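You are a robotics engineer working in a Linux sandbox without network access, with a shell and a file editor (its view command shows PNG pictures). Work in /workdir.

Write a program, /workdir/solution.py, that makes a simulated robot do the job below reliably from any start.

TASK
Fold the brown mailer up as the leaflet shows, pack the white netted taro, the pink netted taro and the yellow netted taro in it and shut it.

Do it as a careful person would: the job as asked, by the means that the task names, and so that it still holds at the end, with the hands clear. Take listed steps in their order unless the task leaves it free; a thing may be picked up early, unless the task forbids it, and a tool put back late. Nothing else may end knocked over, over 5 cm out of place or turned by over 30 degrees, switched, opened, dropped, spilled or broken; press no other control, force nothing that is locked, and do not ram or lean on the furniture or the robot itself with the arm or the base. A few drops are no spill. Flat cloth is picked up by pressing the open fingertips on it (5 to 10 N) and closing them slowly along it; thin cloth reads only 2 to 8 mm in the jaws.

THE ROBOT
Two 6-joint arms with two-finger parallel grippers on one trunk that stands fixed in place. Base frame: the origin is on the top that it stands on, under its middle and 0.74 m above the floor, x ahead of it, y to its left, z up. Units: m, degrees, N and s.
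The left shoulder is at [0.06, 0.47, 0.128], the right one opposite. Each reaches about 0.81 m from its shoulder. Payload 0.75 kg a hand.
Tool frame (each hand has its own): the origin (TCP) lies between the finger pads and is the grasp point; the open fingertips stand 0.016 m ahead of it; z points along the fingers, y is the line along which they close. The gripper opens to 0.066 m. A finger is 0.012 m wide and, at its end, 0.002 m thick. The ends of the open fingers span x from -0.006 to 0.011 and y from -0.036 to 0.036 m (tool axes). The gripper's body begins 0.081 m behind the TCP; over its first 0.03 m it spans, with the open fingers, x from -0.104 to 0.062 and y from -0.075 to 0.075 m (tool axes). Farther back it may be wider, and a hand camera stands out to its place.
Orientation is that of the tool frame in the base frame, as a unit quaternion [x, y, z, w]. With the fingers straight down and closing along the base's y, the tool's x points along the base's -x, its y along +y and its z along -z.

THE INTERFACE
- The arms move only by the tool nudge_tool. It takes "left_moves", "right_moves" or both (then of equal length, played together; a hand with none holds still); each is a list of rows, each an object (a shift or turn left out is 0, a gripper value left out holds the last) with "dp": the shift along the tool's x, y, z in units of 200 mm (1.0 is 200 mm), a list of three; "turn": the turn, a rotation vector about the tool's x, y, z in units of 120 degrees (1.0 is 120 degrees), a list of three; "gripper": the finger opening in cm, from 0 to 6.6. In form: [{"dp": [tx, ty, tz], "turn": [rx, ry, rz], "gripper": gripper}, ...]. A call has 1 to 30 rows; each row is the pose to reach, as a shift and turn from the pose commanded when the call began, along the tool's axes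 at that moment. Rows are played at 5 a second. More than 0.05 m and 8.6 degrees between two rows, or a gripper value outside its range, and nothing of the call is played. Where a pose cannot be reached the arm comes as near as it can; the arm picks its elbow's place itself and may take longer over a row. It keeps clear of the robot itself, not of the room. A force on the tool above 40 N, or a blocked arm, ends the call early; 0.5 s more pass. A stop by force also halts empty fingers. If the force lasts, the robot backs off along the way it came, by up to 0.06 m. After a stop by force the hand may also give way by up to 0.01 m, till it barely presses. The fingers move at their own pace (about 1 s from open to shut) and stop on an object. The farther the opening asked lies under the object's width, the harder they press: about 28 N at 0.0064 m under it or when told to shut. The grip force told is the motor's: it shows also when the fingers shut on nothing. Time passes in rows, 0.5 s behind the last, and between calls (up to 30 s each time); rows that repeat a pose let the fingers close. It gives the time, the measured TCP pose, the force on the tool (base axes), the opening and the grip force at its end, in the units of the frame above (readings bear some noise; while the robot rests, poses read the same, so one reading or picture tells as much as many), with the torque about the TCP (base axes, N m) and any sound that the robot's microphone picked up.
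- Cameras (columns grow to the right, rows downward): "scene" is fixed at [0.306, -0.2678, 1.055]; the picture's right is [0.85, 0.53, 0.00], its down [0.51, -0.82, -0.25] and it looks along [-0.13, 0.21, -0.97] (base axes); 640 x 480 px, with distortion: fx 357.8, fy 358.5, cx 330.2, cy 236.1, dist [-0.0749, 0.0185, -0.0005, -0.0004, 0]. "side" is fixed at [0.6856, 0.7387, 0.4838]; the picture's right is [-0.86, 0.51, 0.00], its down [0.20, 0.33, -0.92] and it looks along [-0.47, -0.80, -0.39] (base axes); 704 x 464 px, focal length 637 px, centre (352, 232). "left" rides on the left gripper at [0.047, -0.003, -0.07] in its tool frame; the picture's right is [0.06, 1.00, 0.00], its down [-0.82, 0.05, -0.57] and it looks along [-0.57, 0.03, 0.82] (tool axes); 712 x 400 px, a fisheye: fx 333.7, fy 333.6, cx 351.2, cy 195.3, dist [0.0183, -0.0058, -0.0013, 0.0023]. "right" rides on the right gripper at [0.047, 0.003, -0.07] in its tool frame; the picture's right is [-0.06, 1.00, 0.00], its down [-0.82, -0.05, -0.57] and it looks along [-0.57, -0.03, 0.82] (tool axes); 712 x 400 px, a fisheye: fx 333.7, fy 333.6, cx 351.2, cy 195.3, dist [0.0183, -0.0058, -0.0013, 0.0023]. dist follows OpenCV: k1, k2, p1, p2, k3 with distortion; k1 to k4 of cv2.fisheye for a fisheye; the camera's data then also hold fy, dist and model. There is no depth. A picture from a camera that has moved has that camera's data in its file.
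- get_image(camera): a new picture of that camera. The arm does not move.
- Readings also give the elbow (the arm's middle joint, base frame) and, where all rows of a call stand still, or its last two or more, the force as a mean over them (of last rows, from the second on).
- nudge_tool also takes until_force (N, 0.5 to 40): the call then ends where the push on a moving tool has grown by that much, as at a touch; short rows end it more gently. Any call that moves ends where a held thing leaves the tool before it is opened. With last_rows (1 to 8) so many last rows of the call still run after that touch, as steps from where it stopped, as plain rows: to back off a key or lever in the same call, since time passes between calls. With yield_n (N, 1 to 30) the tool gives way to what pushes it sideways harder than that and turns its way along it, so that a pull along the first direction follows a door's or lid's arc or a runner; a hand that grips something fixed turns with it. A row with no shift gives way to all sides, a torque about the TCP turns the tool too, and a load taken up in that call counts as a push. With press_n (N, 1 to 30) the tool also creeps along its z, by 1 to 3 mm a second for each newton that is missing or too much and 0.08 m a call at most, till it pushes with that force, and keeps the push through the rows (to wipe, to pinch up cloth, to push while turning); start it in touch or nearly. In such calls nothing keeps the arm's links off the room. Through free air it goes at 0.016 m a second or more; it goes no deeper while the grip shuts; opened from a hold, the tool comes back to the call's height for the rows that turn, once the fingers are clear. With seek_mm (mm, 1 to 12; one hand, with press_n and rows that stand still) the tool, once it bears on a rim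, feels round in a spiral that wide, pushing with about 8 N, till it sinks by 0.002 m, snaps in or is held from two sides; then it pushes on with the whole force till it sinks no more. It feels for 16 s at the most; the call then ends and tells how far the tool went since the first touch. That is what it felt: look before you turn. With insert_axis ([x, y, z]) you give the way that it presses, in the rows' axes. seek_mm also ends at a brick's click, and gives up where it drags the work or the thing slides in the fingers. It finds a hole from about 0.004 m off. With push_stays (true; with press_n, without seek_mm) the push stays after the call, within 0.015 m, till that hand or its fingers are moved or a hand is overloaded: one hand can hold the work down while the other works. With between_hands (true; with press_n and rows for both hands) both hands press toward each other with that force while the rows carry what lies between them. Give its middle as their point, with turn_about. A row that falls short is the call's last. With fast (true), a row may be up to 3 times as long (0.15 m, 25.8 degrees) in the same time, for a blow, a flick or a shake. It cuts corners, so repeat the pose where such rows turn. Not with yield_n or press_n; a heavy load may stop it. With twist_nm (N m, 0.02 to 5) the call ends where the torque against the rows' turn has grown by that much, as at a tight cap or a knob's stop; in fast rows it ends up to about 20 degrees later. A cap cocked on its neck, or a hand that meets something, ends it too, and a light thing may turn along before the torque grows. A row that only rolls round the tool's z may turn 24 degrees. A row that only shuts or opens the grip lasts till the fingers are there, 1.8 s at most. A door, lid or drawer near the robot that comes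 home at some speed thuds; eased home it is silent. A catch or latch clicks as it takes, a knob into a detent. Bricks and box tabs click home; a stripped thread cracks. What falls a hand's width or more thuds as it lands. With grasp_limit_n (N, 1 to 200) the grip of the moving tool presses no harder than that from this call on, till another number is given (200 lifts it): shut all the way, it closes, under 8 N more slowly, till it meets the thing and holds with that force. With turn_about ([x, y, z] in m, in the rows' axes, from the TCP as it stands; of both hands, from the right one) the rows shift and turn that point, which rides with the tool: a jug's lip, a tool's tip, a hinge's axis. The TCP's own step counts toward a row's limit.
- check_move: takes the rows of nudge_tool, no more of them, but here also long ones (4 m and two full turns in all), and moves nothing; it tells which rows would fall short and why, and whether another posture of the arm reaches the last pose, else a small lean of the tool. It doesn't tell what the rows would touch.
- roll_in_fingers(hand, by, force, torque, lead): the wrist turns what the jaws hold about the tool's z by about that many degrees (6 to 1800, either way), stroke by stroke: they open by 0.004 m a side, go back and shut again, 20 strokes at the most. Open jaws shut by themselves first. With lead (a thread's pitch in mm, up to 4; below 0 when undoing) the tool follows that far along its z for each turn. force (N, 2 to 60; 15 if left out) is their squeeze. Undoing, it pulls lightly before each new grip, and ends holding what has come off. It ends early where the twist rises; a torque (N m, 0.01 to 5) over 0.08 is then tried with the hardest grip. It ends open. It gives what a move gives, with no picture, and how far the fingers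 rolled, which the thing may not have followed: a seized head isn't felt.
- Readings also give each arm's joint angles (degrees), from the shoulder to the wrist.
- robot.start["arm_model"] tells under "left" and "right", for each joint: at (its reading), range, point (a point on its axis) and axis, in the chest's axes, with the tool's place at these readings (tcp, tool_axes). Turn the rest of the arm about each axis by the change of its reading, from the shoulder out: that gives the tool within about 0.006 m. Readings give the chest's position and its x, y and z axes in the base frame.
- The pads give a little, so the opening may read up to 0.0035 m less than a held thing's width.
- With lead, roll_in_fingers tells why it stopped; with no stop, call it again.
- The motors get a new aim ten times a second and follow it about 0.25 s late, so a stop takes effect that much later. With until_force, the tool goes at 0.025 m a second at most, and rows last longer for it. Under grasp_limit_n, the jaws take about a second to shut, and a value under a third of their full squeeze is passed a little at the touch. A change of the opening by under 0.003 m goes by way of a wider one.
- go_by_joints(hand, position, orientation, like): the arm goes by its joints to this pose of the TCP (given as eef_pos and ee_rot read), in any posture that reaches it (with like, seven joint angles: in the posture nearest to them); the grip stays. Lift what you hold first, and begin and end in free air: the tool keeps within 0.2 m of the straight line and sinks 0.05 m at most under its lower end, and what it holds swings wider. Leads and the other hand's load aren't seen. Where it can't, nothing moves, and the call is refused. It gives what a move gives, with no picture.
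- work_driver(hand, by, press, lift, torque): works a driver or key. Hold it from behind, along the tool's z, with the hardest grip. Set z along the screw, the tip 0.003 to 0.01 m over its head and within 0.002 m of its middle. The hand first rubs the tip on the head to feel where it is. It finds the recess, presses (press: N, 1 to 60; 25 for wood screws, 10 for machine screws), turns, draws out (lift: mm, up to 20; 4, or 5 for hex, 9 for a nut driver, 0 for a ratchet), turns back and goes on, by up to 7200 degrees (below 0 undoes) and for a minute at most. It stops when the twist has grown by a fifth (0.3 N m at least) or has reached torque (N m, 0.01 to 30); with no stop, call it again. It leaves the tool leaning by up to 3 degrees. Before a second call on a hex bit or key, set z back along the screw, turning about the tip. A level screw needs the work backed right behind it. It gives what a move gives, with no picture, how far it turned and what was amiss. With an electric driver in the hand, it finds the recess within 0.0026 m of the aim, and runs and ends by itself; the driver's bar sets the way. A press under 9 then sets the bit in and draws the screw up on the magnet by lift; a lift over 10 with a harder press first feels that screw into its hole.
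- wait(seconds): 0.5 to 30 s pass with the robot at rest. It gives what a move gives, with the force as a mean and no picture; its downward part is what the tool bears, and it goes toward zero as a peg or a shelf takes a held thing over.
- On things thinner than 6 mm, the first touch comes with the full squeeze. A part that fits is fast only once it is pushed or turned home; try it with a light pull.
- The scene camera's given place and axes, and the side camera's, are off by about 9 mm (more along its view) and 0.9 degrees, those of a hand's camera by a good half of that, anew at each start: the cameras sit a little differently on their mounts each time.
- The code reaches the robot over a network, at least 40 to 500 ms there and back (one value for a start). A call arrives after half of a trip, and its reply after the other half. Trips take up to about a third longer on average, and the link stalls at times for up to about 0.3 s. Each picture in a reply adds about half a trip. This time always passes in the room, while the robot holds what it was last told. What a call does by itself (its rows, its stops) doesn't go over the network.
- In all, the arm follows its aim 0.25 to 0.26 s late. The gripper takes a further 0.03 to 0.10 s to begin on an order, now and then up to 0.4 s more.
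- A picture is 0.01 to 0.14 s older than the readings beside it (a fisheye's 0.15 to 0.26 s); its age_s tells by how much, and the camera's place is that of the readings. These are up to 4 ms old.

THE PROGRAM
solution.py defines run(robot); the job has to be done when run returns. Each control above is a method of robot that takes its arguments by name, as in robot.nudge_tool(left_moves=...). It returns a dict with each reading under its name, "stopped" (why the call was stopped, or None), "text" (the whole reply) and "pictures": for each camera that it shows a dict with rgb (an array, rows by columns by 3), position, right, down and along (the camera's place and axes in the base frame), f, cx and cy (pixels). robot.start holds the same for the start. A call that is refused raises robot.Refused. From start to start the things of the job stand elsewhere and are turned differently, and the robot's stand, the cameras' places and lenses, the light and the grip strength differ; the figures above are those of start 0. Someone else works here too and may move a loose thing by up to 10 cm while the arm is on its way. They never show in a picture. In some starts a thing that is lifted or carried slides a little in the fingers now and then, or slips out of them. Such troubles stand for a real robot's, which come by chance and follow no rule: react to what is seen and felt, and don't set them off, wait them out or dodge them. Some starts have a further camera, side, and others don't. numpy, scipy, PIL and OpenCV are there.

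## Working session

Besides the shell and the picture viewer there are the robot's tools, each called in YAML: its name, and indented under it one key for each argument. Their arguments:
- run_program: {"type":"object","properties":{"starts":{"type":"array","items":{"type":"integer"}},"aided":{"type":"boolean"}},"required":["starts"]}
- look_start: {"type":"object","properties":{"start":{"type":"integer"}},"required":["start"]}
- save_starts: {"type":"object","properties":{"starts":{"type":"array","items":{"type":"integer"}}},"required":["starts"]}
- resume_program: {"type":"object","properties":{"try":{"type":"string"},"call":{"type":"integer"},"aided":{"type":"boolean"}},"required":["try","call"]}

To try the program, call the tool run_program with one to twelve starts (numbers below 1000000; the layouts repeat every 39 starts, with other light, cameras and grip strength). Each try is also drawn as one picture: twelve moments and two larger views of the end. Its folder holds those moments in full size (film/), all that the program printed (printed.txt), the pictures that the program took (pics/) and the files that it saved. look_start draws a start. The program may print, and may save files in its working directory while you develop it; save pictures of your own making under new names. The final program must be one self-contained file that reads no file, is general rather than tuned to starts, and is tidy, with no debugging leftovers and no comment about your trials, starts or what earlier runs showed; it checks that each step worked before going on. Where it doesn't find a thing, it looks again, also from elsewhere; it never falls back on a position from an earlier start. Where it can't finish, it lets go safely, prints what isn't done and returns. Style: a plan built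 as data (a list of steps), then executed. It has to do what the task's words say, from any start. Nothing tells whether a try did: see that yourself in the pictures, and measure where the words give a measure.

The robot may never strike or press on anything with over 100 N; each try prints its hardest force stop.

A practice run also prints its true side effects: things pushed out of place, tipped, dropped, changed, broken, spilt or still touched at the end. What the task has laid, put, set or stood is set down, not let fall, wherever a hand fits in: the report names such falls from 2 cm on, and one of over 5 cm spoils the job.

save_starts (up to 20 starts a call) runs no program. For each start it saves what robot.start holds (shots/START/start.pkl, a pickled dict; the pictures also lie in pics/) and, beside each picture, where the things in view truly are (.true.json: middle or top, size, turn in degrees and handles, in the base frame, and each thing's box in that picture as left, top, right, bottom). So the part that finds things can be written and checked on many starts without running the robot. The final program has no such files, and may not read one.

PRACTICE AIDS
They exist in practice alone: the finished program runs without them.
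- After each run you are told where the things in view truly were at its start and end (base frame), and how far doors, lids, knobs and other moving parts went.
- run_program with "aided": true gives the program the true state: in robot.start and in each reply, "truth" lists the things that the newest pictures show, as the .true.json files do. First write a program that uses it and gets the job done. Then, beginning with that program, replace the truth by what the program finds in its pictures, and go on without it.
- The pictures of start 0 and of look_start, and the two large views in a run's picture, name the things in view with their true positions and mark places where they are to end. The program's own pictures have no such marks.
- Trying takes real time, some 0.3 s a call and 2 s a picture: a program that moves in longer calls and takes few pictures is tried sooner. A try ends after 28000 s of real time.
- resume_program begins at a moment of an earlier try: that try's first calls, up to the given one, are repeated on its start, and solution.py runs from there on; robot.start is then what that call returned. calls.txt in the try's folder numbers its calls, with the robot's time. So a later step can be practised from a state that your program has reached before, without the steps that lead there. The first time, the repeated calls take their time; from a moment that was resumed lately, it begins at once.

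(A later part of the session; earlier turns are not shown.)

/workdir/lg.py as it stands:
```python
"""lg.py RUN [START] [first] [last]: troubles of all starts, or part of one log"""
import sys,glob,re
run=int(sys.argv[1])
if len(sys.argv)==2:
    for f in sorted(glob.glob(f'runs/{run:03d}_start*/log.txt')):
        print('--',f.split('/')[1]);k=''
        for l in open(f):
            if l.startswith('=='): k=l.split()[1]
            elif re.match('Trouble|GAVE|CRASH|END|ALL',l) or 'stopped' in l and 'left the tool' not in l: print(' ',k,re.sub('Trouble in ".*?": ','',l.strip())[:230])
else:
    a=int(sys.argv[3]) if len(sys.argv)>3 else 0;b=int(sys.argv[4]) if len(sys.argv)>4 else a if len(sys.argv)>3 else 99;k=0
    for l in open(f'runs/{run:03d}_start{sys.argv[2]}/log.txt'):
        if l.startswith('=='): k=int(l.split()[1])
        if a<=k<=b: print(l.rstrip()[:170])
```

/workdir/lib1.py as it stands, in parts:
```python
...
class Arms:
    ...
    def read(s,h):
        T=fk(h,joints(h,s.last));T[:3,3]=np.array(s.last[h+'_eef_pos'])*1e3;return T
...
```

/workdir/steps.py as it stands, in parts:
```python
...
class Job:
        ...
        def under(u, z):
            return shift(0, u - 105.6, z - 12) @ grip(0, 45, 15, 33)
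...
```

run_program:
  starts: [52,53,54,43,56,57,59,61]
  aided: true

```text
start 52: the program ran to its end; ended at 2495 s after 1333 calls; force stops 0; side effects: none; picture: runs/052_start52/film.png
truly, at the start (base frame, m): brown mailer middle [0.301, 0.025, 0.002], turned 95.0 degrees; white netted taro middle [0.262, -0.326, 0.017], turned 147.0 degrees; brown mailer inside top [0.297, 0.025, 0.003], turned 95.0 degrees; pink netted taro middle [0.188, -0.164, 0.017], turned 149.0 degrees; yellow netted taro middle [0.182, 0.261, 0.018], turned 158.0 degrees; brown mailer left back ear middle [0.225, -0.102, 0.002], turned to 0.0 degrees (shut 90.0, open 0.0); brown mailer left outer wall middle [0.313, -0.104, 0.002], turned to -0.0 degrees (shut 90.0, open 0.0); brown mailer left wall top middle [0.316, -0.139, 0.002], turned to 0.0 degrees (shut 90.0, open 0.0); brown mailer right front ear middle [0.377, 0.152, 0.002], turned to -0.0 degrees (shut 90.0, open 0.0); brown mailer front wall middle [0.389, 0.033, 0.002], turned to -0.0 degrees (shut 90.0, open 0.0); brown mailer right outer wall middle [0.29, 0.155, 0.002], turned to -0.0 degrees (shut 90.0, open 0.0); brown mailer left inner wall middle [0.319, -0.173, 0.002], turned to 0.0 degrees (shut 90.0, open 0.0); brown mailer right wall top middle [0.287, 0.189, 0.002], turned to 0.0 degrees (shut 90.0, open 0.0); brown mailer left lid wing middle [0.137, -0.1, 0.002], turned to 0.0 degrees (shut 90.0, open 0.0); brown mailer back wall middle [0.213, 0.017, 0.002], turned to -0.0 degrees (shut 90.0, open 0.0); brown mailer right back ear middle [0.204, 0.137, 0.002], turned to 0.0 degrees (shut 90.0, open 0.0)
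truly, at the end (base frame, m): brown mailer middle [0.245, -0.001, 0.002], turned 85.0 degrees; white netted taro middle [0.249, -0.056, 0.02], turned 168.0 degrees; brown mailer inside top [0.241, -0.001, 0.003], turned 85.0 degrees; pink netted taro middle [0.225, 0.005, 0.02], turned 169.0 degrees; yellow netted taro middle [0.254, 0.061, 0.021], turned 178.0 degrees; brown mailer left wall top middle [0.235, -0.096, 0.065], turned to 87.9 degrees (shut 90.0, open 0.0); brown mailer right wall top middle [0.254, 0.094, 0.064], turned to 92.7 degrees (shut 90.0, open 0.0); brown mailer left front ear middle [0.27, -0.099, 0.034], turned to 89.5 degrees (shut 90.0, open 0.0); brown mailer left outer wall middle [0.235, -0.099, 0.033], turned to 89.6 degrees (shut 90.0, open 0.0); brown mailer right outer wall middle [0.254, 0.097, 0.033], turned to 89.6 degrees (shut 90.0, open 0.0); brown mailer right back ear middle [0.223, 0.096, 0.031], turned to 89.5 degrees (shut 90.0, open 0.0); brown mailer left inner wall middle [0.236, -0.092, 0.034], turned to 91.4 degrees (shut 90.0, open 0.0); brown mailer left lid wing middle [0.235, -0.088, 0.039], turned to 89.1 degrees (shut 90.0, open 0.0); brown mailer right inner wall middle [0.253, 0.09, 0.033], turned to 86.6 degrees (shut 90.0, open 0.0); brown mailer right lid wing middle [0.252, 0.086, 0.039], turned to 89.0 degrees (shut 90.0, open 0.0); brown mailer right front ear middle [0.288, 0.09, 0.034], turned to 89.5 degrees (shut 90.0, open 0.0)
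truly, parts that move: brown mailer left back ear turns from 90 (shut) to 0 (open) degrees: 0 at the start, -34 to 143.6 on the way, 89.5 at the end; brown mailer left outer wall turns from 90 (shut) to 0 (open) degrees: -0 at the start, -0 to 90.4 on the way, 89.6 at the end; brown mailer left wall top turns from 90 (shut) to 0 (open) degrees: 0 at the start, 0 to 98 on the way, 87.9 at the end; brown mailer right front ear turns from 90 (shut) to 0 (open) degrees: -0 at the start, -21.8 to 138.4 on the way, 89.5 at the end; brown mailer front wall turns from 90 (shut) to 0 (open) degrees: -0 at the start, -0 to 145.9 on the way, 84.7 at the end; brown mailer right outer wall turns from 90 (shut) to 0 (open) degrees: -0 at the start, -0 to 90.4 on the way, 89.6 at the end; brown mailer left inner wall turns from 90 (shut) to 0 (open) degrees: 0 at the start, 0 to 109.5 on the way, 91.4 at the end; brown mailer right wall top turns from 90 (shut) to 0 (open) degrees: 0 at the start, 0 to 99 on the way, 92.7 at the end

start 53: the program ran to its end; ended at 1630 s after 1082 calls; force stops 0; side effects: none; picture: runs/052_start53/film.png
truly, at the start (base frame, m): brown mailer middle [0.189, 0.074, 0.002], turned 117.0 degrees; white netted taro middle [0.245, -0.187, 0.017], turned 166.0 degrees; brown mailer inside top [0.186, 0.072, 0.003], turned 117.0 degrees; pink netted taro middle [0.096, -0.282, 0.017], turned -143.0 degrees; yellow netted taro middle [0.254, 0.291, 0.018], turned -167.0 degrees; brown mailer left inner wall middle [0.281, -0.103, 0.002], turned to 0.0 degrees (shut 90.0, open 0.0); brown mailer left wall top middle [0.265, -0.072, 0.002], turned to 0.0 degrees (shut 90.0, open 0.0); brown mailer front wall middle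 [0.267, 0.114, 0.002], turned to 0.0 degrees (shut 90.0, open 0.0); brown mailer left outer wall middle [0.249, -0.041, 0.002], turned to -0.0 degrees (shut 90.0, open 0.0); brown mailer right front ear middle [0.211, 0.22, 0.002], turned to -0.0 degrees (shut 90.0, open 0.0); brown mailer left front ear middle [0.321, 0.007, 0.002], turned to -0.0 degrees (shut 90.0, open 0.0); brown mailer left back ear middle [0.168, -0.072, 0.002], turned to 0.0 degrees (shut 90.0, open 0.0); brown mailer right outer wall middle [0.13, 0.19, 0.002], turned to -0.0 degrees (shut 90.0, open 0.0); brown mailer right wall top middle [0.114, 0.22, 0.002], turned to 0.0 degrees (shut 90.0, open 0.0); brown mailer left lid wing middle [0.085, -0.104, 0.002], turned to 0.0 degrees (shut 90.0, open 0.0); brown mailer right inner wall middle [0.098, 0.251, 0.002], turned to 0.0 degrees (shut 90.0, open 0.0)
truly, at the end (base frame, m): brown mailer middle [0.242, -0.002, 0.002], turned 88.0 degrees; white netted taro middle [0.249, -0.06, 0.02], turned 178.0 degrees; brown mailer inside top [0.238, -0.002, 0.003], turned 88.0 degrees; pink netted taro middle [0.225, 0.001, 0.02], turned 169.0 degrees; yellow netted taro middle [0.252, 0.05, 0.021], turned -175.0 degrees; brown mailer left wall top middle [0.238, -0.098, 0.064], turned to 92.1 degrees (shut 90.0, open 0.0); brown mailer right wall top middle [0.246, 0.093, 0.065], turned to 88.5 degrees (shut 90.0, open 0.0); brown mailer left outer wall middle [0.238, -0.101, 0.033], turned to 89.6 degrees (shut 90.0, open 0.0); brown mailer left front ear middle [0.273, -0.099, 0.034], turned to 89.5 degrees (shut 90.0, open 0.0); brown mailer right outer wall middle [0.246, 0.096, 0.033], turned to 89.6 degrees (shut 90.0, open 0.0);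 brown mailer left inner wall middle [0.238, -0.094, 0.033], turned to 87.2 degrees (shut 90.0, open 0.0); brown mailer left lid wing middle [0.238, -0.089, 0.039], turned to 91.4 degrees (shut 90.0, open 0.0); brown mailer right front ear middle [0.28, 0.091, 0.034], turned to 89.5 degrees (shut 90.0, open 0.0); brown mailer left back ear middle [0.207, -0.096, 0.031], turned to 89.5 degrees (shut 90.0, open 0.0); brown mailer right back ear middle [0.215, 0.094, 0.031], turned to 89.5 degrees (shut 90.0, open 0.0); brown mailer right inner wall middle [0.245, 0.089, 0.034], turned to 90.8 degrees (shut 90.0, open 0.0)
truly, parts that move: brown mailer left inner wall turns from 90 (shut) to 0 (open) degrees: 0 at the start, 0 to 109.3 on the way, 87.2 at the end; brown mailer left wall top turns from 90 (shut) to 0 (open) degrees: 0 at the start, 0 to 99 on the way, 92.1 at the end; brown mailer front wall turns from 90 (shut) to 0 (open) degrees: 0 at the start, 0 to 143.4 on the way, 84.6 at the end; brown mailer left outer wall turns from 90 (shut) to 0 (open) degrees: -0 at the start, -0.2 to 90.4 on the way, 89.6 at the end; brown mailer right front ear turns from 90 (shut) to 0 (open) degrees: -0 at the start, -14.7 to 138.7 on the way, 89.5 at the end; brown mailer left front ear turns from 90 (shut) to 0 (open) degrees: -0 at the start, -14.7 to 144.3 on the way, 89.5 at the end; brown mailer left back ear turns from 90 (shut) to 0 (open) degrees: 0 at the start, -20.9 to 137.4 on the way, 89.5 at the end; brown mailer right outer wall turns from 90 (shut) to 0 (open) degrees: -0 at the start, -0.1 to 90.4 on the way, 89.6 at the end

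start 54: the program ran to its end; ended at 1390 s after 951 calls; force stops 0; side effects: none; picture: runs/052_start54/film.png
truly, at the start (base frame, m): brown mailer middle [0.215, 0.012, 0.002], turned 93.0 degrees; white netted taro middle [0.263, -0.312, 0.017], turned -157.0 degrees; brown mailer inside top [0.211, 0.011, 0.003], turned 93.0 degrees; pink netted taro middle [0.018, -0.235, 0.017], turned 149.0 degrees; yellow netted taro middle [0.19, 0.263, 0.018], turned 172.0 degrees; brown mailer front wall middle [0.303, 0.016, 0.002], turned to 0.0 degrees (shut 90.0, open 0.0); brown mailer right front ear middle [0.295, 0.136, 0.002], turned to -0.0 degrees (shut 90.0, open 0.0); brown mailer right outer wall middle [0.208, 0.141, 0.002], turned to -0.0 degrees (shut 90.0, open 0.0); brown mailer left front ear middle [0.308, -0.104, 0.002], turned to -0.0 degrees (shut 90.0, open 0.0); brown mailer right wall top middle [0.206, 0.176, 0.002], turned to 0.0 degrees (shut 90.0, open 0.0); brown mailer right inner wall middle [0.205, 0.21, 0.002], turned to 0.0 degrees (shut 90.0, open 0.0); brown mailer left inner wall middle [0.226, -0.187, 0.002], turned to 0.0 degrees (shut 90.0, open 0.0); brown mailer left outer wall middle [0.222, -0.118, 0.002], turned to -0.0 degrees (shut 90.0, open 0.0); brown mailer left wall top middle [0.224, -0.153, 0.002], turned to 0.0 degrees (shut 90.0, open 0.0); brown mailer back wall middle [0.127, 0.007, 0.002], turned to -0.0 degrees (shut 90.0, open 0.0); brown mailer right back ear middle [0.122, 0.127, 0.002], turned to 0.0 degrees (shut 90.0, open 0.0)
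truly, at the end (base frame, m): brown mailer middle [0.238, -0.002, 0.002], turned 87.0 degrees; white netted taro middle [0.247, -0.052, 0.02], turned 172.0 degrees; brown mailer inside top [0.234, -0.002, 0.003], turned 87.0 degrees; pink netted taro middle [0.222, 0.001, 0.02], turned 167.0 degrees; yellow netted taro middle [0.251, 0.05, 0.021], turned -179.0 degrees; brown mailer right wall top middle [0.243, 0.093, 0.064], turned to 93.0 degrees (shut 90.0, open 0.0); brown mailer left wall top middle [0.234, -0.097, 0.064], turned to 91.0 degrees (shut 90.0, open 0.0); brown mailer right outer wall middle [0.243, 0.096, 0.033], turned to 89.6 degrees (shut 90.0, open 0.0); brown mailer left outer wall middle [0.233, -0.101, 0.033], turned to 89.6 degrees (shut 90.0, open 0.0); brown mailer left front ear middle [0.267, -0.099, 0.033], turned to 89.5 degrees (shut 90.0, open 0.0); brown mailer right front ear middle [0.277, 0.091, 0.033], turned to 89.5 degrees (shut 90.0, open 0.0); brown mailer right lid wing middle [0.243, 0.085, 0.041], turned to 89.0 degrees (shut 90.0, open 0.0); brown mailer right back ear middle [0.212, 0.094, 0.031], turned to 89.5 degrees (shut 90.0, open 0.0); brown mailer left lid wing middle [0.234, -0.089, 0.041], turned to 89.1 degrees (shut 90.0, open 0.0); brown mailer right inner wall middle [0.243, 0.089, 0.033], turned to 86.3 degrees (shut 90.0, open 0.0); brown mailer left inner wall middle [0.234, -0.093, 0.033], turned to 88.3 degrees (shut 90.0, open 0.0)
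truly, parts that move: brown mailer front wall turns from 90 (shut) to 0 (open) degrees: 0 at the start, 0 to 144.2 on the way, 85.7 at the end; brown mailer right front ear turns from 90 (shut) to 0 (open) degrees: -0 at the start, -17.1 to 135.8 on the way, 89.5 at the end; brown mailer right outer wall turns from 90 (shut) to 0 (open) degrees: -0 at the start, -0 to 90.4 on the way, 89.6 at the end; brown mailer left front ear turns from 90 (shut) to 0 (open) degrees: -0 at the start, -17.1 to 146.9 on the way, 89.5 at the end; brown mailer right wall top turns from 90 (shut) to 0 (open) degrees: 0 at the start, 0 to 98.9 on the way, 93 at the end; brown mailer right inner wall turns from 90 (shut) to 0 (open) degrees: 0 at the start, -0.1 to 97.8 on the way, 86.3 at the end; brown mailer left inner wall turns from 90 (shut) to 0 (open) degrees: 0 at the start, 0 to 99.2 on the way, 88.3 at the end; brown mailer left outer wall turns from 90 (shut) to 0 (open) degrees: -0 at the start, -0 to 90.4 on the way, 89.6 at the end

start 43: the program ran to its end; ended at 1280 s after 840 calls; force stops 1, the hardest at 40 N; side effects: none; picture: runs/052_start43/film.png
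truly, at the start (base frame, m): brown mailer middle [0.21, 0.025, 0.002], turned 97.0 degrees; white netted taro middle [0.256, -0.27, 0.017], turned 152.0 degrees; brown mailer inside top [0.206, 0.025, 0.003], turned 97.0 degrees; pink netted taro middle [0.02, -0.159, 0.017], turned 172.0 degrees; yellow netted taro middle [0.154, 0.281, 0.018], turned -175.0 degrees; brown mailer left outer wall middle [0.226, -0.104, 0.002], turned to -0.0 degrees (shut 90.0, open 0.0); brown mailer left wall top middle [0.23, -0.139, 0.002], turned to 0.0 degrees (shut 90.0, open 0.0); brown mailer left front ear middle [0.311, -0.084, 0.002], turned to -0.0 degrees (shut 90.0, open 0.0); brown mailer left inner wall middle [0.234, -0.173, 0.002], turned to 0.0 degrees (shut 90.0, open 0.0); brown mailer left back ear middle [0.138, -0.104, 0.002], turned to 0.0 degrees (shut 90.0, open 0.0); brown mailer front wall middle [0.298, 0.035, 0.002], turned to 0.0 degrees (shut 90.0, open 0.0); brown mailer right front ear middle [0.283, 0.154, 0.002], turned to -0.0 degrees (shut 90.0, open 0.0); brown mailer back wall middle [0.123, 0.015, 0.002], turned to -0.0 degrees (shut 90.0, open 0.0); brown mailer right outer wall middle [0.195, 0.154, 0.002], turned to -0.0 degrees (shut 90.0, open 0.0); brown mailer left lid wing middle [0.05, -0.105, 0.002], turned to 0.0 degrees (shut 90.0, open 0.0); brown mailer right wall top middle [0.191, 0.189, 0.002], turned to 0.0 degrees (shut 90.0, open 0.0)
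truly, at the end (base frame, m): brown mailer middle [0.249, 0.003, 0.002], turned 92.0 degrees; white netted taro middle [0.081, -0.253, 0.017], turned 176.0 degrees; brown mailer inside top [0.245, 0.003, 0.003], turned 92.0 degrees; pink netted taro middle [-0.003, -0.253, 0.017], turned 172.0 degrees; yellow netted taro middle [0.079, 0.256, 0.018], turned 179.0 degrees; brown mailer right inner wall middle [0.242, 0.194, 0.024], turned to -0.3 degrees (shut 90.0, open 0.0); brown mailer left lid wing middle [0.195, -0.109, 0.12], turned to 0.8 degrees (shut 90.0, open 0.0); brown mailer right lid wing middle [0.187, 0.111, 0.12], turned to 0.1 degrees (shut 90.0, open 0.0); brown mailer right wall top middle [0.243, 0.167, 0.004], turned to 37.5 degrees (shut 90.0, open 0.0); brown mailer left wall top middle [0.252, -0.092, 0.065], turned to 90.3 degrees (shut 90.0, open 0.0); brown mailer right front ear middle [0.286, 0.117, 0.033], turned to 44.9 degrees (shut 90.0, open 0.0); brown mailer right outer wall middle [0.244, 0.133, 0.002], turned to -0.0 degrees (shut 90.0, open 0.0); brown mailer left outer wall middle [0.252, -0.096, 0.033], turned to 89.5 degrees (shut 90.0, open 0.0); brown mailer right back ear middle [0.213, 0.1, 0.032], turned to 82.0 degrees (shut 90.0, open 0.0); brown mailer left back ear middle [0.22, -0.093, 0.032], turned to 89.5 degrees (shut 90.0, open 0.0); brown mailer left front ear middle [0.286, -0.091, 0.034], turned to 89.5 degrees (shut 90.0, open 0.0)
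truly, parts that move: brown mailer left outer wall turns from 90 (shut) to 0 (open) degrees: -0 at the start, -0 to 90.4 on the way, 89.5 at the end; brown mailer left wall top turns from 90 (shut) to 0 (open) degrees: 0 at the start, 0 to 98.5 on the way, 90.3 at the end; brown mailer left front ear turns from 90 (shut) to 0 (open) degrees: -0 at the start, -21.3 to 143.8 on the way, 89.5 at the end; brown mailer left inner wall turns from 90 (shut) to 0 (open) degrees: 0 at the start, 0 to 109.8 on the way, 89.1 at the end; brown mailer left back ear turns from 90 (shut) to 0 (open) degrees: 0 at the start, -29 to 141.4 on the way, 89.5 at the end; brown mailer front wall turns from 90 (shut) to 0 (open) degrees: 0 at the start, 0 to 145.7 on the way, 84.4 at the end; brown mailer right front ear turns from 90 (shut) to 0 (open) degrees: -0 at the start, -21.3 to 136.6 on the way, 44.9 at the end; brown mailer back wall turns from 90 (shut) to 0 (open) degrees: -0 at the start, -0.5 to 148.4 on the way, 89 at the end

start 56: the program ran to its end; ended at 1703 s after 923 calls; force stops 0; side effects: none; picture: runs/052_start56/film.png
truly, at the start (base frame, m): brown mailer middle [0.193, 0.004, 0.002], turned 99.0 degrees; white netted taro middle [0.147, -0.263, 0.017], turned 175.0 degrees; brown mailer inside top [0.189, 0.003, 0.003], turned 99.0 degrees; pink netted taro middle [0.01, -0.256, 0.017], turned 169.0 degrees; yellow netted taro middle [-0.006, 0.243, 0.018], turned -168.0 degrees; brown mailer front wall middle [0.28, 0.017, 0.002], turned to 0.0 degrees (shut 90.0, open 0.0); brown mailer left front ear middle [0.297, -0.102, 0.002], turned to -0.0 degrees (shut 90.0, open 0.0); brown mailer right front ear middle [0.261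, 0.135, 0.002], turned to -0.0 degrees (shut 90.0, open 0.0); brown mailer left outer wall middle [0.213, -0.125, 0.002], turned to -0.0 degrees (shut 90.0, open 0.0); brown mailer right outer wall middle [0.173, 0.132, 0.002], turned to -0.0 degrees (shut 90.0, open 0.0); brown mailer left wall top middle [0.218, -0.159, 0.002], turned to 0.0 degrees (shut 90.0, open 0.0); brown mailer back wall middle [0.106, -0.01, 0.002], turned to -0.0 degrees (shut 90.0, open 0.0); brown mailer right wall top middle [0.168, 0.167, 0.002], turned to 0.0 degrees (shut 90.0, open 0.0); brown mailer left inner wall middle [0.223, -0.193, 0.002], turned to 0.0 degrees (shut 90.0, open 0.0); brown mailer left back ear middle [0.126, -0.128, 0.002], turned to 0.0 degrees (shut 90.0, open 0.0); brown mailer right back ear middle [0.089, 0.109, 0.002], turned to 0.0 degrees (shut 90.0, open 0.0)
truly, at the end (base frame, m): brown mailer middle [0.251, -0.005, 0.002], turned 88.0 degrees; white netted taro middle [0.263, -0.057, 0.02], turned 171.0 degrees; brown mailer inside top [0.247, -0.005, 0.003], turned 88.0 degrees; pink netted taro middle [0.236, -0.005, 0.02], turned 170.0 degrees; yellow netted taro middle [0.256, 0.055, 0.021], turned 177.0 degrees; brown mailer left wall top middle [0.248, -0.101, 0.064], turned to 92.8 degrees (shut 90.0, open 0.0); brown mailer right wall top middle [0.254, 0.09, 0.064], turned to 92.9 degrees (shut 90.0, open 0.0); brown mailer left outer wall middle [0.248, -0.104, 0.033], turned to 89.6 degrees (shut 90.0, open 0.0); brown mailer left front ear middle [0.282, -0.102, 0.034], turned to 89.5 degrees (shut 90.0, open 0.0); brown mailer right outer wall middle [0.254, 0.093, 0.033], turned to 89.6 degrees (shut 90.0, open 0.0); brown mailer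 left inner wall middle [0.248, -0.097, 0.033], turned to 86.5 degrees (shut 90.0, open 0.0); brown mailer left lid wing middle [0.247, -0.093, 0.039], turned to 89.0 degrees (shut 90.0, open 0.0); brown mailer left back ear middle [0.217, -0.1, 0.031], turned to 89.5 degrees (shut 90.0, open 0.0); brown mailer right front ear middle [0.288, 0.089, 0.034], turned to 89.5 degrees (shut 90.0, open 0.0); brown mailer right back ear middle [0.223, 0.091, 0.031], turned to 89.5 degrees (shut 90.0, open 0.0); brown mailer right inner wall middle [0.254, 0.086, 0.033], turned to 86.4 degrees (shut 90.0, open 0.0)
truly, parts that move: brown mailer front wall turns from 90 (shut) to 0 (open) degrees: 0 at the start, 0 to 144 on the way, 84.8 at the end; brown mailer left front ear turns from 90 (shut) to 0 (open) degrees: -0 at the start, -16.7 to 142 on the way, 89.5 at the end; brown mailer right front ear turns from 90 (shut) to 0 (open) degrees: -0 at the start, -16.7 to 145.5 on the way, 89.5 at the end; brown mailer left outer wall turns from 90 (shut) to 0 (open) degrees: -0 at the start, -0.1 to 90.4 on the way, 89.6 at the end; brown mailer right outer wall turns from 90 (shut) to 0 (open) degrees: -0 at the start, -0.1 to 90.4 on the way, 89.6 at the end; brown mailer left wall top turns from 90 (shut) to 0 (open) degrees: 0 at the start, 0 to 98.5 on the way, 92.8 at the end; brown mailer back wall turns from 90 (shut) to 0 (open) degrees: -0 at the start, -1.8 to 148.5 on the way, 91.2 at the end; brown mailer right wall top turns from 90 (shut) to 0 (open) degrees: 0 at the start, 0 to 98.6 on the way, 92.9 at the end

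start 57: the program ran to its end; ended at 1622 s after 942 calls; force stops 0; side effects: none; picture: runs/052_start57/film.png
truly, at the start (base frame, m): brown mailer middle [0.201, 0.014, 0.002], turned 106.0 degrees; white netted taro middle [0.267, -0.258, 0.017], turned 139.0 degrees; brown mailer inside top [0.197, 0.013, 0.003], turned 106.0 degrees; pink netted taro middle [0.109, -0.174, 0.017], turned -169.0 degrees; yellow netted taro middle [0.157, 0.286, 0.018], turned 159.0 degrees; brown mailer front wall middle [0.286, 0.038, 0.002], turned to 0.0 degrees (shut 90.0, open 0.0); brown mailer right front ear middle [0.252, 0.153, 0.002], turned to -0.0 degrees (shut 90.0, open 0.0); brown mailer left inner wall middle [0.256, -0.177, 0.002], turned to 0.0 degrees (shut 90.0, open 0.0); brown mailer left front ear middle [0.317, -0.078, 0.002], turned to -0.0 degrees (shut 90.0, open 0.0); brown mailer left wall top middle [0.246, -0.144, 0.002], turned to 0.0 degrees (shut 90.0, open 0.0); brown mailer left outer wall middle [0.237, -0.111, 0.002], turned to -0.0 degrees (shut 90.0, open 0.0); brown mailer right outer wall middle [0.166, 0.139, 0.002], turned to -0.0 degrees (shut 90.0, open 0.0); brown mailer right wall top middle [0.156, 0.173, 0.002], turned to 0.0 degrees (shut 90.0, open 0.0); brown mailer right inner wall middle [0.147, 0.206, 0.002], turned to 0.0 degrees (shut 90.0, open 0.0); brown mailer left back ear middle [0.151, -0.125, 0.002], turned to 0.0 degrees (shut 90.0, open 0.0); brown mailer back wall middle [0.116, -0.01, 0.002], turned to -0.0 degrees (shut 90.0, open 0.0)
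truly, at the end (base frame, m): brown mailer middle [0.247, 0.005, 0.002], turned 86.0 degrees; white netted taro middle [0.245, -0.049, 0.02], turned 168.0 degrees; brown mailer inside top [0.243, 0.006, 0.003], turned 86.0 degrees; pink netted taro middle [0.23, 0.006, 0.02], turned 167.0 degrees; yellow netted taro middle [0.258, 0.065, 0.021], turned 177.0 degrees; brown mailer right wall top middle [0.254, 0.1, 0.064], turned to 92.4 degrees (shut 90.0, open 0.0); brown mailer left wall top middle [0.241, -0.09, 0.064], turned to 91.2 degrees (shut 90.0, open 0.0); brown mailer right outer wall middle [0.254, 0.104, 0.033], turned to 89.6 degrees (shut 90.0, open 0.0); brown mailer left outer wall middle [0.241, -0.093, 0.033], turned to 89.6 degrees (shut 90.0, open 0.0); brown mailer right back ear middle [0.223, 0.102, 0.031], turned to 89.5 degrees (shut 90.0, open 0.0); brown mailer left front ear middle [0.275, -0.092, 0.034], turned to 89.5 degrees (shut 90.0, open 0.0); brown mailer right front ear middle [0.288, 0.098, 0.034], turned to 89.5 degrees (shut 90.0, open 0.0); brown mailer right inner wall middle [0.253, 0.097, 0.033], turned to 86.9 degrees (shut 90.0, open 0.0); brown mailer right lid wing middle [0.252, 0.093, 0.039], turned to 89.0 degrees (shut 90.0, open 0.0); brown mailer left inner wall middle [0.242, -0.086, 0.033], turned to 88.2 degrees (shut 90.0, open 0.0); brown mailer left lid wing middle [0.241, -0.081, 0.039], turned to 90.5 degrees (shut 90.0, open 0.0)
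truly, parts that move: brown mailer front wall turns from 90 (shut) to 0 (open) degrees: 0 at the start, 0 to 145.9 on the way, 85.1 at the end; brown mailer right front ear turns from 90 (shut) to 0 (open) degrees: -0 at the start, -21.8 to 141.9 on the way, 89.5 at the end; brown mailer left inner wall turns from 90 (shut) to 0 (open) degrees: 0 at the start, 0 to 109.5 on the way, 88.2 at the end; brown mailer left front ear turns from 90 (shut) to 0 (open) degrees: -0 at the start, -21.8 to 139.5 on the way, 89.5 at the end; brown mailer left wall top turns from 90 (shut) to 0 (open) degrees: 0 at the start, 0 to 98.1 on the way, 91.2 at the end; brown mailer left outer wall turns from 90 (shut) to 0 (open) degrees: -0 at the start, -0 to 90.4 on the way, 89.6 at the end; brown mailer right outer wall turns from 90 (shut) to 0 (open) degrees: -0 at the start, -0 to 90.4 on the way, 89.6 at the end; brown mailer right wall top turns from 90 (shut) to 0 (open) degrees: 0 at the start, 0 to 98 on the way, 92.4 at the end

start 59: the program ran to its end; ended at 1889 s after 960 calls; force stops 0; side effects: none; picture: runs/052_start59/film.png
truly, at the start (base frame, m): brown mailer middle [0.244, 0.045, 0.002], turned 72.0 degrees; white netted taro middle [0.295, -0.163, 0.017], turned 161.0 degrees; brown mailer inside top [0.24, 0.046, 0.003], turned 72.0 degrees; pink netted taro middle [0.09, -0.256, 0.017], turned 177.0 degrees; yellow netted taro middle [0.181, 0.272, 0.018], turned -159.0 degrees; brown mailer left front ear middle [0.29, -0.096, 0.002], turned to -0.0 degrees (shut 90.0, open 0.0); brown mailer right front ear middle [0.364, 0.132, 0.002], turned to -0.0 degrees (shut 90.0, open 0.0); brown mailer front wall middle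 [0.328, 0.018, 0.002], turned to 0.0 degrees (shut 90.0, open 0.0); brown mailer right outer wall middle [0.284, 0.168, 0.002], turned to -0.0 degrees (shut 90.0, open 0.0); brown mailer right wall top middle [0.295, 0.202, 0.002], turned to 0.0 degrees (shut 90.0, open 0.0); brown mailer left outer wall middle [0.204, -0.079, 0.002], turned to -0.0 degrees (shut 90.0, open 0.0); brown mailer left wall top middle [0.194, -0.112, 0.002], turned to 0.0 degrees (shut 90.0, open 0.0); brown mailer right inner wall middle [0.305, 0.234, 0.002], turned to 0.0 degrees (shut 90.0, open 0.0); brown mailer left inner wall middle [0.183, -0.145, 0.002], turned to 0.0 degrees (shut 90.0, open 0.0); brown mailer right back ear middle [0.199, 0.185, 0.002], turned to 0.0 degrees (shut 90.0, open 0.0); brown mailer back wall middle [0.16, 0.072, 0.002], turned to -0.0 degrees (shut 90.0, open 0.0)
truly, at the end (base frame, m): brown mailer middle [0.251, 0.007, 0.002], turned 83.0 degrees; white netted taro middle [0.244, -0.046, 0.02], turned 168.0 degrees; brown mailer inside top [0.247, 0.008, 0.003], turned 83.0 degrees; pink netted taro middle [0.233, 0.01, 0.02], turned 164.0 degrees; yellow netted taro middle [0.263, 0.057, 0.021], turned -177.0 degrees; brown mailer right wall top middle [0.263, 0.102, 0.065], turned to 88.4 degrees (shut 90.0, open 0.0); brown mailer left wall top middle [0.239, -0.087, 0.065], turned to 80.0 degrees (shut 90.0, open 0.0); brown mailer right outer wall middle [0.263, 0.105, 0.033], turned to 89.6 degrees (shut 90.0, open 0.0); brown mailer right back ear middle [0.232, 0.106, 0.031], turned to 89.5 degrees (shut 90.0, open 0.0); brown mailer left front ear middle [0.274, -0.091, 0.034], turned to 89.5 degrees (shut 90.0, open 0.0); brown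 mailer left outer wall middle [0.239, -0.09, 0.033], turned to 89.6 degrees (shut 90.0, open 0.0); brown mailer right inner wall middle [0.262, 0.098, 0.034], turned to 91.0 degrees (shut 90.0, open 0.0); brown mailer right lid wing middle [0.261, 0.094, 0.039], turned to 89.6 degrees (shut 90.0, open 0.0); brown mailer right front ear middle [0.297, 0.098, 0.034], turned to 89.5 degrees (shut 90.0, open 0.0); brown mailer left inner wall middle [0.24, -0.083, 0.035], turned to 99.2 degrees (shut 90.0, open 0.0); brown mailer left lid wing middle [0.24, -0.079, 0.039], turned to 89.1 degrees (shut 90.0, open 0.0)
truly, parts that move: brown mailer left front ear turns from 90 (shut) to 0 (open) degrees: -0 at the start, -21.6 to 138.9 on the way, 89.5 at the end; brown mailer right front ear turns from 90 (shut) to 0 (open) degrees: -0 at the start, -21.6 to 144.4 on the way, 89.5 at the end; brown mailer front wall turns from 90 (shut) to 0 (open) degrees: 0 at the start, 0 to 145.8 on the way, 84.2 at the end; brown mailer right outer wall turns from 90 (shut) to 0 (open) degrees: -0 at the start, -0.1 to 90.4 on the way, 89.6 at the end; brown mailer right wall top turns from 90 (shut) to 0 (open) degrees: 0 at the start, 0 to 98.1 on the way, 88.4 at the end; brown mailer left outer wall turns from 90 (shut) to 0 (open) degrees: -0 at the start, -0 to 90.4 on the way, 89.6 at the end; brown mailer left wall top turns from 90 (shut) to 0 (open) degrees: 0 at the start, 0 to 97.5 on the way, 80 at the end; brown mailer right inner wall turns from 90 (shut) to 0 (open) degrees: 0 at the start, -0.1 to 109.7 on the way, 91 at the end

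start 61: the program ran to its end; ended at 1698 s after 1001 calls; force stops 0; side effects: none; picture: runs/052_start61/film.png
truly, at the start (base frame, m): brown mailer middle [0.194, 0.127, 0.002], turned 82.0 degrees; white netted taro middle [0.188, -0.18, 0.017], turned 160.0 degrees; brown mailer inside top [0.19, 0.127, 0.003], turned 82.0 degrees; pink netted taro middle [0.029, -0.174, 0.017], turned 165.0 degrees; yellow netted taro middle [0.232, 0.397, 0.018], turned 171.0 degrees; brown mailer right front ear middle [0.296, 0.234, 0.002], turned to -0.0 degrees (shut 90.0, open 0.0); brown mailer right inner wall middle [0.221, 0.324, 0.002], turned to 0.0 degrees (shut 90.0, open 0.0); brown mailer right wall top middle [0.217, 0.29, 0.002], turned to 0.0 degrees (shut 90.0, open 0.0); brown mailer right outer wall middle [0.212, 0.255, 0.002], turned to -0.0 degrees (shut 90.0, open 0.0); brown mailer front wall middle [0.281, 0.115, 0.002], turned to 0.0 degrees (shut 90.0, open 0.0); brown mailer right back ear middle [0.125, 0.257, 0.002], turned to 0.0 degrees (shut 90.0, open 0.0)
truly, at the end (base frame, m): brown mailer middle [0.242, -0.005, 0.002], turned 90.0 degrees; white netted taro middle [0.245, -0.06, 0.02], turned 168.0 degrees; brown mailer inside top [0.238, -0.005, 0.003], turned 90.0 degrees; pink netted taro middle [0.224, 0.0, 0.02], turned 168.0 degrees; yellow netted taro middle [0.252, 0.045, 0.021], turned -174.0 degrees; brown mailer left wall top middle [0.242, -0.1, 0.064], turned to 91.8 degrees (shut 90.0, open 0.0); brown mailer right wall top middle [0.243, 0.091, 0.064], turned to 91.4 degrees (shut 90.0, open 0.0); brown mailer left outer wall middle [0.242, -0.103, 0.033], turned to 89.6 degrees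 (shut 90.0, open 0.0); brown mailer left front ear middle [0.276, -0.1, 0.034], turned to 89.5 degrees (shut 90.0, open 0.0); brown mailer right outer wall middle [0.243, 0.094, 0.033], turned to 89.6 degrees (shut 90.0, open 0.0); brown mailer left inner wall middle [0.242, -0.096, 0.033], turned to 87.6 degrees (shut 90.0, open 0.0); brown mailer left lid wing middle [0.241, -0.092, 0.039], turned to 89.0 degrees (shut 90.0, open 0.0); brown mailer right front ear middle [0.277, 0.09, 0.034], turned to 89.5 degrees (shut 90.0, open 0.0); brown mailer left back ear middle [0.211, -0.1, 0.031], turned to 89.5 degrees (shut 90.0, open 0.0); brown mailer right inner wall middle [0.243, 0.087, 0.033], turned to 87.9 degrees (shut 90.0, open 0.0); brown mailer right lid wing middle [0.242, 0.083, 0.039], turned to 89.0 degrees (shut 90.0, open 0.0)
truly, parts that move: brown mailer right front ear turns from 90 (shut) to 0 (open) degrees: -0 at the start, -16.1 to 142.1 on the way, 89.5 at the end; brown mailer right inner wall turns from 90 (shut) to 0 (open) degrees: 0 at the start, 0 to 108.9 on the way, 87.9 at the end; brown mailer right wall top turns from 90 (shut) to 0 (open) degrees: 0 at the start, 0 to 97.9 on the way, 91.4 at the end; brown mailer right outer wall turns from 90 (shut) to 0 (open) degrees: -0 at the start, -0 to 90.4 on the way, 89.6 at the end; brown mailer front wall turns from 90 (shut) to 0 (open) degrees: 0 at the start, 0 to 143.8 on the way, 85 at the end; brown mailer right back ear turns from 90 (shut) to 0 (open) degrees: 0 at the start, -30.2 to 142.3 on the way, 89.5 at the end; brown mailer left inner wall turns from 90 (shut) to 0 (open) degrees: 0 at the start, 0 to 109.7 on the way, 87.6 at the end; brown mailer left wall top turns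 from 90 (shut) to 0 (open) degrees: 0 at the start, 0 to 94.8 on the way, 91.8 at the end
```

```bash
cd /workdir && python lg.py 052 | cut -c1-200; python lg.py 052 43 18 19 | cut -c1-170
```

```text
-- 052_start43
  18 EXC Failed('a move was stopped: a hand is held back') ['roll_side:1274', 'go:298']
  18 a move was stopped: a hand is held back
  18 #619 stopped stopped in row 1 (left hand): the force on the tool passed its limit at 40 N (the readings are from after the
  18 the side flap is not between the fingers
  18 the side flap is not between the fingers
  18 the side flap is not between the fingers
  18 GAVE UP 18
  18 END {'o-': 90, 't-': 90, 'fe-': 90, 'i-': 89, 'be-': 90, 'front': 84, 'fe+': 45, 'back': 89, 'o+': 0, 'w-': 1, 't+': 38, 'i+': 0, 'be+': 82, 'w+': 0, 'lid': 0, 'tuck': 0} ['(-250 177 84)', '(-247
-- 052_start52
  10 EXC Failed('a move was stopped: a hand is held back') ['raise_back:1179', 'pinch_flat_ear:1168', 'settle:319', 'go:298']
  10 a move was stopped: a hand is held back
  16 forced
  18 forced
  27 ALL DONE
  27 END {'be-': 90, 'o-': 90, 't-': 88, 'fe+': 90, 'front': 85, 'o+': 90, 'i-': 91, 't+': 93, 'w-': 89, 'back': 91, 'be+': 90, 'i+': 87, 'fe-': 90, 'w+': 89, 'lid': 91, 'tuck': 88} ['(-54 -10 83)', '
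-- 052_start53
  18 the side flap is not between the fingers
  26 forced
  27 ALL DONE
  27 END {'i-': 87, 't-': 92, 'front': 85, 'o-': 90, 'fe+': 90, 'fe-': 90, 'be-': 90, 'o+': 90, 't+': 88, 'w-': 91, 'i+': 91, 'be+': 90, 'back': 91, 'w+': 91, 'lid': 91, 'tuck': 88} ['(-57 -9 90)', '(
-- 052_start54
  26 forced
  27 ALL DONE
  27 END {'front': 86, 'fe+': 90, 'o+': 90, 'fe-': 90, 't+': 93, 'i+': 86, 'i-': 88, 'o-': 90, 't-': 91, 'back': 91, 'be+': 90, 'be-': 90, 'w+': 89, 'lid': 89, 'w-': 89, 'tuck': 90} ['(-49 -12 85)', '
-- 052_start56
  27 ALL DONE
  27 END {'front': 85, 'fe-': 90, 'fe+': 90, 'o-': 90, 'o+': 90, 't-': 93, 'back': 91, 't+': 93, 'i-': 86, 'be-': 90, 'be+': 90, 'i+': 86, 'w-': 89, 'w+': 91, 'lid': 91, 'tuck': 88} ['(-51 -14 83)', '
-- 052_start57
  27 ALL DONE
  27 END {'front': 85, 'fe+': 90, 'i-': 88, 'fe-': 90, 't-': 91, 'o-': 90, 'o+': 90, 't+': 92, 'i+': 87, 'be-': 90, 'back': 91, 'w-': 90, 'be+': 90, 'w+': 89, 'lid': 91, 'tuck': 88} ['(-54 -1 82)', '(
-- 052_start59
  27 ALL DONE
  27 END {'fe-': 90, 'fe+': 90, 'front': 84, 'o+': 90, 't+': 88, 'o-': 90, 't-': 80, 'i+': 91, 'i-': 99, 'be+': 90, 'back': 91, 'w+': 90, 'lid': 91, 'tuck': 88, 'be-': 90, 'w-': 89} ['(-54 0 85)', '(0
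-- 052_start61
  27 ALL DONE
  27 END {'fe+': 90, 'i+': 88, 't+': 91, 'o+': 90, 'front': 85, 'be+': 90, 'i-': 88, 't-': 92, 'fe-': 90, 'o-': 90, 'w+': 89, 'back': 91, 'lid': 91, 'be-': 90, 'w-': 89, 'tuck': 88} ['(-55 -3 78)', '(
== 18 roll over the left side wall
[look (249 -6 89) #601] d(0 0 -0)
[under #609] d(-21 -2 -1) t2 |e(-0 1 -1) F(2 3 1) g0
[top #617] d(2 -6 -1) front=91 fe+=77 |e(-1 2 3) F(2 9 16) g33
EXC Failed('a move was stopped: a hand is held back') ['roll_side:1274', 'go:298']
Trouble in "roll over the left side wall": a move was stopped: a hand is held back
   #619 stopped stopped in row 1 (left hand): the force on the tool passed its limit at 40 N (the readings are from after the
[look (257 -7 90) !fe++35 #640] d(0 -0 0) fe+=45
[look (251 -4 90) !fe++34 #659] d(0 0 -0)
[look (252 -2 90) !fe++34 #670] d(0 -0 -0) lid=3
[under #678] d(-7 -1 -0) t8 |e(2 -2 0) F(5 2 0) g0
[top #683] d(-2 -7 -0) t1 front=84 t+=34 |e(-2 -0 0) F(2 1 -0) g34
[dwelt #686] d(-2 -7 -0) fe+=42 |e(1 -1 4) F(-2 0 -1) g35
[rolled #688] d(-1 -7 -0) fe+=35 |e(-2 1 -3) F(-5 -2 -2) g12
[squeezed #691] d(-1 -7 -0) fe+=39 |e(-0 0 -1) F(5 4 1) g0
EXC Failed('the side flap is not between the fingers') ['roll_side:1280', 'finish_side:1296', 'latch:1321']
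Trouble in "roll over the left side wall": the side flap is not between the fingers
[look (259 -4 90) !fe++34 !t+-15 !i++14 #713] d(0 -0 0) fe+=45
[look (243 2 90) !fe++34 !t+-15 !i++14 #731] d(0 0 0)
[look (244 3 90) !fe++34 !t+-15 !i++14 #743] d(1 0 -0)
[under #750] d(-3 -1 -0) t8 |e(-2 0 -2) F(2 3 2) g0
[top #755] d(-1 -3 -0) |e(-2 1 0) F(2 2 1) g34
[dwelt #758] d(-1 -3 -0) fe+=38 |e(1 0 3) F(1 2 -1) g34
[rolled #760] d(-1 -3 -0) fe+=29 |e(-2 -1 -2) F(-6 -2 -0) g11
[squeezed #763] d(-1 -3 -0) fe+=36 |e(0 2 -2) F(5 3 1) g0
EXC Failed('the side flap is not between the fingers') ['roll_side:1280', 'finish_side:1296', 'latch:1321']
Trouble in "roll over the left side wall": the side flap is not between the fingers
[look (248 0 91) !fe++33 !t+-12 !i++11 #785] d(0 -0 0) fe+=45
[look (250 5 90) !fe++33 !t+-14 !i++10 #797] d(0 1 -0) t2 lid=-0
[under #805] d(-5 4 -1) t9 |e(-0 1 -0) F(2 3 2) g0
[top #810] d(-0 2 -0) t1 t+=38 |e(-1 0 0) F(3 2 0) g34
[dwelt #813] d(-1 0 -1) t1 fe+=33 |e(1 -1 3) F(-2 -1 -0) g35
[rolled #815] d(-1 0 -1) t1 fe+=26 |e(-2 0 -2) F(-6 -3 -1) g11
[squeezed #818] d(-1 0 -1) t1 fe+=31 |e(0 1 -0) F(4 3 1) g0
EXC Failed('the side flap is not between the fingers') ['roll_side:1280', 'finish_side:1296', 'latch:1321']
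Trouble in "roll over the left side wall": the side flap is not between the fingers
[look (252 2 92) !fe++33 !t+-11 !i++11 #840] d(1 -0 -0) fe+=45
GAVE UP 18
END {'o-': 90, 't-': 90, 'fe-': 90, 'i-': 89, 'be-': 90, 'front': 84, 'fe+': 45, 'back': 89, 'o+': 0, 'w-': 1, 't+': 38, 'i+': 0, 'be+': 82, 'w+': 0, 'lid': 0, 'tuck': 0}
```

```bash
cd /workdir && python - <<'E'
import glob,re
for f in sorted(glob.glob('runs/049*/log.txt')+glob.glob('runs/05*/log.txt')):
    t=open(f).read();o=[]
    for b in re.split(r'\n== ',t):
        if 'roll over' in b[:30]:
            o+=[('R' if 'right' in b[:40] else 'L')+re.sub(r'\[.*?\] | [a-z]+[+-]?=-?\d+| g\d+|\|','',m) for m in re.findall(r'\[under[^\n]*',b)[:2]]
    print(f[5:-8].ljust(12),' ; '.join(o))
E
python lg.py 052 53 18 19 | cut -c1-150; ls runs/052_start43/pics | grep png | awk -F_ '$1>590 && $1<680' | tr '\n' ' '
```

```text
049_start1   Rd(3 -1 -0) t9 e(-1 -0 -2) F(-5 4 2) ; Ld(-4 2 -1) t9 e(2 -2 1) F(4 4 2)
049_start16  Rd(4 3 0) t9 e(-2 -2 0) F(-3 4 1) ; Ld(-5 -3 -1) t8 e(2 -2 -2) F(5 4 2)
049_start19  Rd(6 -0 1) t8 e(-2 -0 -1) F(-4 3 1) ; Ld(-6 -4 -1) t8 e(1 -1 -0) F(3 3 2)
049_start29  
049_start6   Rd(6 -1 0) t8 e(-2 -2 -2) F(-3 4 2) ; Ld(-6 0 0) t9 e(1 -3 1) F(3 3 2)
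049_start7   Rd(6 -0 1) t8 e(-3 -1 -2) F(-6 3 1) ; Ld(-2 4 0) t10 e(1 -3 0) F(2 3 2)
050_start0   Rd(8 -1 1) t8 e(-1 -1 -1) F(-3 3 2) ; Rd(0 0 0) e(-1 0 -0) F(-4 3 1)
050_start2   Rd(4 3 0) t9 e(-2 1 -2) F(-3 3 2) ; Ld(-6 -2 -1) t8 e(2 0 -2) F(3 3 2)
050_start21  Rd(5 1 1) t8 e(-3 -1 -1) F(-5 3 2) ; Ld(-8 -1 -1) t8 e(2 -2 -1) F(4 3 2)
050_start25  Rd(6 3 -0) t8 e(-2 -1 -1) F(-5 4 2) ; Ld(-6 -3 -1) t8 e(2 1 -3) F(5 4 1)
050_start29  Rd(6 2 1) t7 e(-3 -1 -2) F(-5 4 2) ; Ld(-5 -0 -1) t8 e(2 -1 -1) F(4 3 2)
050_start3   Rd(7 1 -1) t9 e(-2 0 -3) F(-2 4 2) ; Ld(-5 -0 -0) t8 e(2 -1 -2) F(4 3 2)
050_start30  Rd(5 2 -0) t8 e(-4 1 -3) F(-2 4 1) ; Rd(7 -2 0) t8 e(0 0 -1) F(-2 3 2)
050_start32  Rd(7 0 0) t8 e(-2 -3 -1) F(-5 3 2) ; Ld(-6 0 -1) t9 e(2 1 -1) F(5 3 2)
050_start4   Rd(7 -2 0) t9 e(-2 -1 -1) F(-3 3 1) ; Ld(-6 -1 -0) t9 e(2 0 -0) F(4 3 2)
050_start5   Rd(7 1 0) t9 e(-1 1 -1) F(-2 3 2) ; Ld(-5 -3 -1) t8 e(3 2 -1) F(4 4 2)
051_start0   Rd(8 1 0) t7 e(-2 -2 -2) F(-5 4 2) ; Ld(-6 -3 -0) t8 e(2 -2 -1) F(5 3 2)
051_start10  Rd(8 -1 1) t8 e(-2 -0 1) F(-3 5 2) ; Ld(-5 -5 -0) t8 e(3 -2 1) F(5 3 1)
051_start11  Rd(9 -0 1) t7 e(-1 -2 -1) F(-4 5 2) ; Ld(-6 -1 -0) t8 e(3 0 -1) F(5 3 1)
051_start12  Rd(6 -1 1) t8 e(-2 -2 -2) F(-4 2 2) ; Ld(-7 -1 -0) t7 e(2 -3 1) F(5 3 2)
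051_start2   Rd(5 3 0) t7 e(-1 -1 -2) F(-4 4 1) ; Ld(-6 -2 -1) t8 e(2 -2 -1) F(4 4 0)
051_start21  Rd(6 1 0) t8 e(-1 -1 -1) F(-4 2 2) ; Ld(-8 -0 -1) t7 e(2 -1 -2) F(5 4 1)
051_start29  Rd(4 2 0) t9 e(-3 -1 -2) F(-5 3 2) ; Ld(-4 -2 -0) t8 e(2 0 -2) F(5 3 2)
051_start3   
051_start30  Rd(7 -2 -0) t8 e(-2 -1 -1) F(-3 3 2) ; Ld(-8 -5 -0) t8 e(2 -1 1) F(3 3 1)
051_start4   Rd(6 -0 0) t9 e(-2 1 -3) F(-4 3 2) ; Ld(-7 2 0) t8 e(1 -1 -1) F(3 1 0)
051_start8   Rd(5 -0 1) t8 e(0 -1 -1) F(-4 2 1) ; Ld(-9 -3 -0) t8 e(2 -1 1) F(4 2 2)
051_start9   Rd(6 -1 1) t8 e(-2 -1 -0) F(-3 3 1) ; Ld(-7 2 -0) t9 e(1 0 -1) F(2 3 2)
052_start43  Rd(8 0 0) t8 e(-1 -2 0) F(-4 2 1) ; Ld(-21 -2 -1) t2 e(-0 1 -1) F(2 3 1) ; Ld(-7 -1 -0) t8 e(2 -2 0) F(5 2 0)
052_start52  Rd(6 1 0) t8 e(-3 -0 -2) F(-4 3 2) ; Ld(-7 -1 -0) t7 e(3 -2 -1) F(5 2 2)
052_start53  Rd(4 4 1) t9 e(-2 -0 -1) F(-4 2 1) ; Ld(-27 -1 -0) t1 e(1 2 -2) F(2 4 2) ; Ld(-6 -3 -1) t8 e(3 1 -0) F(5 3 2)
052_start54  Rd(9 -1 1) t7 e(-1 -1 0) F(-4 5 1) ; Ld(-7 -2 -0) t8 e(2 -2 -0) F(4 3 2)
052_start56  Rd(7 2 1) t8 e(0 -0 -0) F(-4 4 2) ; Ld(-5 -1 -1) t9 e(2 -2 -1) F(4 2 2)
052_start57  Rd(4 -1 0) t9 e(-1 0 -1) F(-3 4 1) ; Ld(-6 -0 -1) t9 e(1 -0 -0) F(4 3 2)
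052_start59  Rd(17 -3 0) t3 e(-3 -1 -1) F(-4 3 1) ; Ld(-6 -5 -1) t9 e(1 -4 -1) F(5 3 2)
052_start61  Rd(6 2 1) t9 e(-2 -1 2) F(-3 4 2) ; Ld(-8 -1 -1) t8 e(0 -2 1) F(4 3 1)
== 18 roll over the left side wall
[look (250 -6 88) #566] d(1 1 -0)
[under #574] d(-27 -1 -0) t1 |e(1 2 -2) F(2 4 2) g0
[top #579] d(1 -2 -1) |e(-0 -0 1) F(4 3 0) g34
[dwelt #582] d(1 -2 -1) |e(2 -0 3) F(2 2 -1) g34
[rolled #584] d(1 -2 -1) fe+=89 |e(-3 -2 -3) F(-6 -5 -0) g11
[squeezed #587] d(1 -2 -1) |e(1 1 1) F(-6 -4 0) g3
EXC Failed('the side flap is not between the fingers') ['roll_side:1280', 'finish_side:1296', 'latch:1321']
Trouble in "roll over the left side wall": the side flap is not between the fingers
[look (254 -9 91) #609] d(-0 1 -0) fe+=82
[look (245 1 90) #629] d(0 1 -0)
[look (245 2 89) #641] d(0 0 -0)
[under #649] d(-6 -3 -1) t8 |e(3 1 -0) F(5 3 2) g0
[top #654] d(-5 -8 -2) fe+=90 o+=90 t+=98 i+=9 be+=90 |e(-2 0 0) F(4 3 4) g34
[dwelt #657] d(-4 -8 -2) i+=60 |e(1 1 1) F(-3 0 1) g34
[rolled #659] d(-3 -8 -1) t+=87 i+=79 |e(-9 1 6) F(-8 -2 5) g21
[squeezed #662] d(-2 -8 -0) t+=80 i+=88 |e(-7 2 6) F(-10 2 20) g19
[stroke #665] d(0 -8 -0) |e(-5 3 2) F(-14 -1 21) g20
[stroke #668] d(1 -8 0) t+=78 i+=92 |e(-5 3 2) F(-15 -2 19) g19
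[stroke #671] d(2 -8 0) t+=75 i+=96 |e(-3 3 -1) F(-14 -2 22) g18
[stroke #674] d(2 -8 0) |e(-3 3 2) F(-12 1 25) g18
[squeezed #680] d(5 -10 -0) t2 i+=107 |e(4 -0 -6) F(-3 2 0) g9
[stroke #683] d(4 -11 -1) t2 |e(3 -2 -3) F(-7 -1 2) g9
[stroke #686] d(3 -11 -1) t1 |e(3 -2 -2) F(-5 -1 2) g9
[stroke #689] d(3 -11 -0) |e(2 -2 0) F(-2 2 4) g9
[stroke #692] d(2 -11 -1) |e(2 -3 2) F(-3 2 9) g9
[squeezed #698] d(2 -10 0) t3 t+=79 i+=101 |e(2 -2 0) F(-4 -5 -1) g9
[stroke #701] d(2 -10 0) |e(1 -2 -0) F(1 -2 8) g9
   #703 heard: click, click
[stroke #704] d(2 -9 0) |e(1 -2 3) F(-1 -3 12) g9
[opened #708] d(2 -9 0) |e(-0 3 1) F(-2 -2 -3) g30
[seat #720] d(1 -9 0) t+=89 i+=91 |e(-1 1 10) F(-0 -1 14) g0
[look (254 2 89) #737] d(0 1 -0)
== 19 lock the left side wall
591_scene.png 595_scene.png 606_scene.png 619_scene.png 621_left.png 623_right.png 633_scene.png 635_left.png 643_scene.png 651_scene.png 670_scene.png 672_left.png 674_right.png 
```

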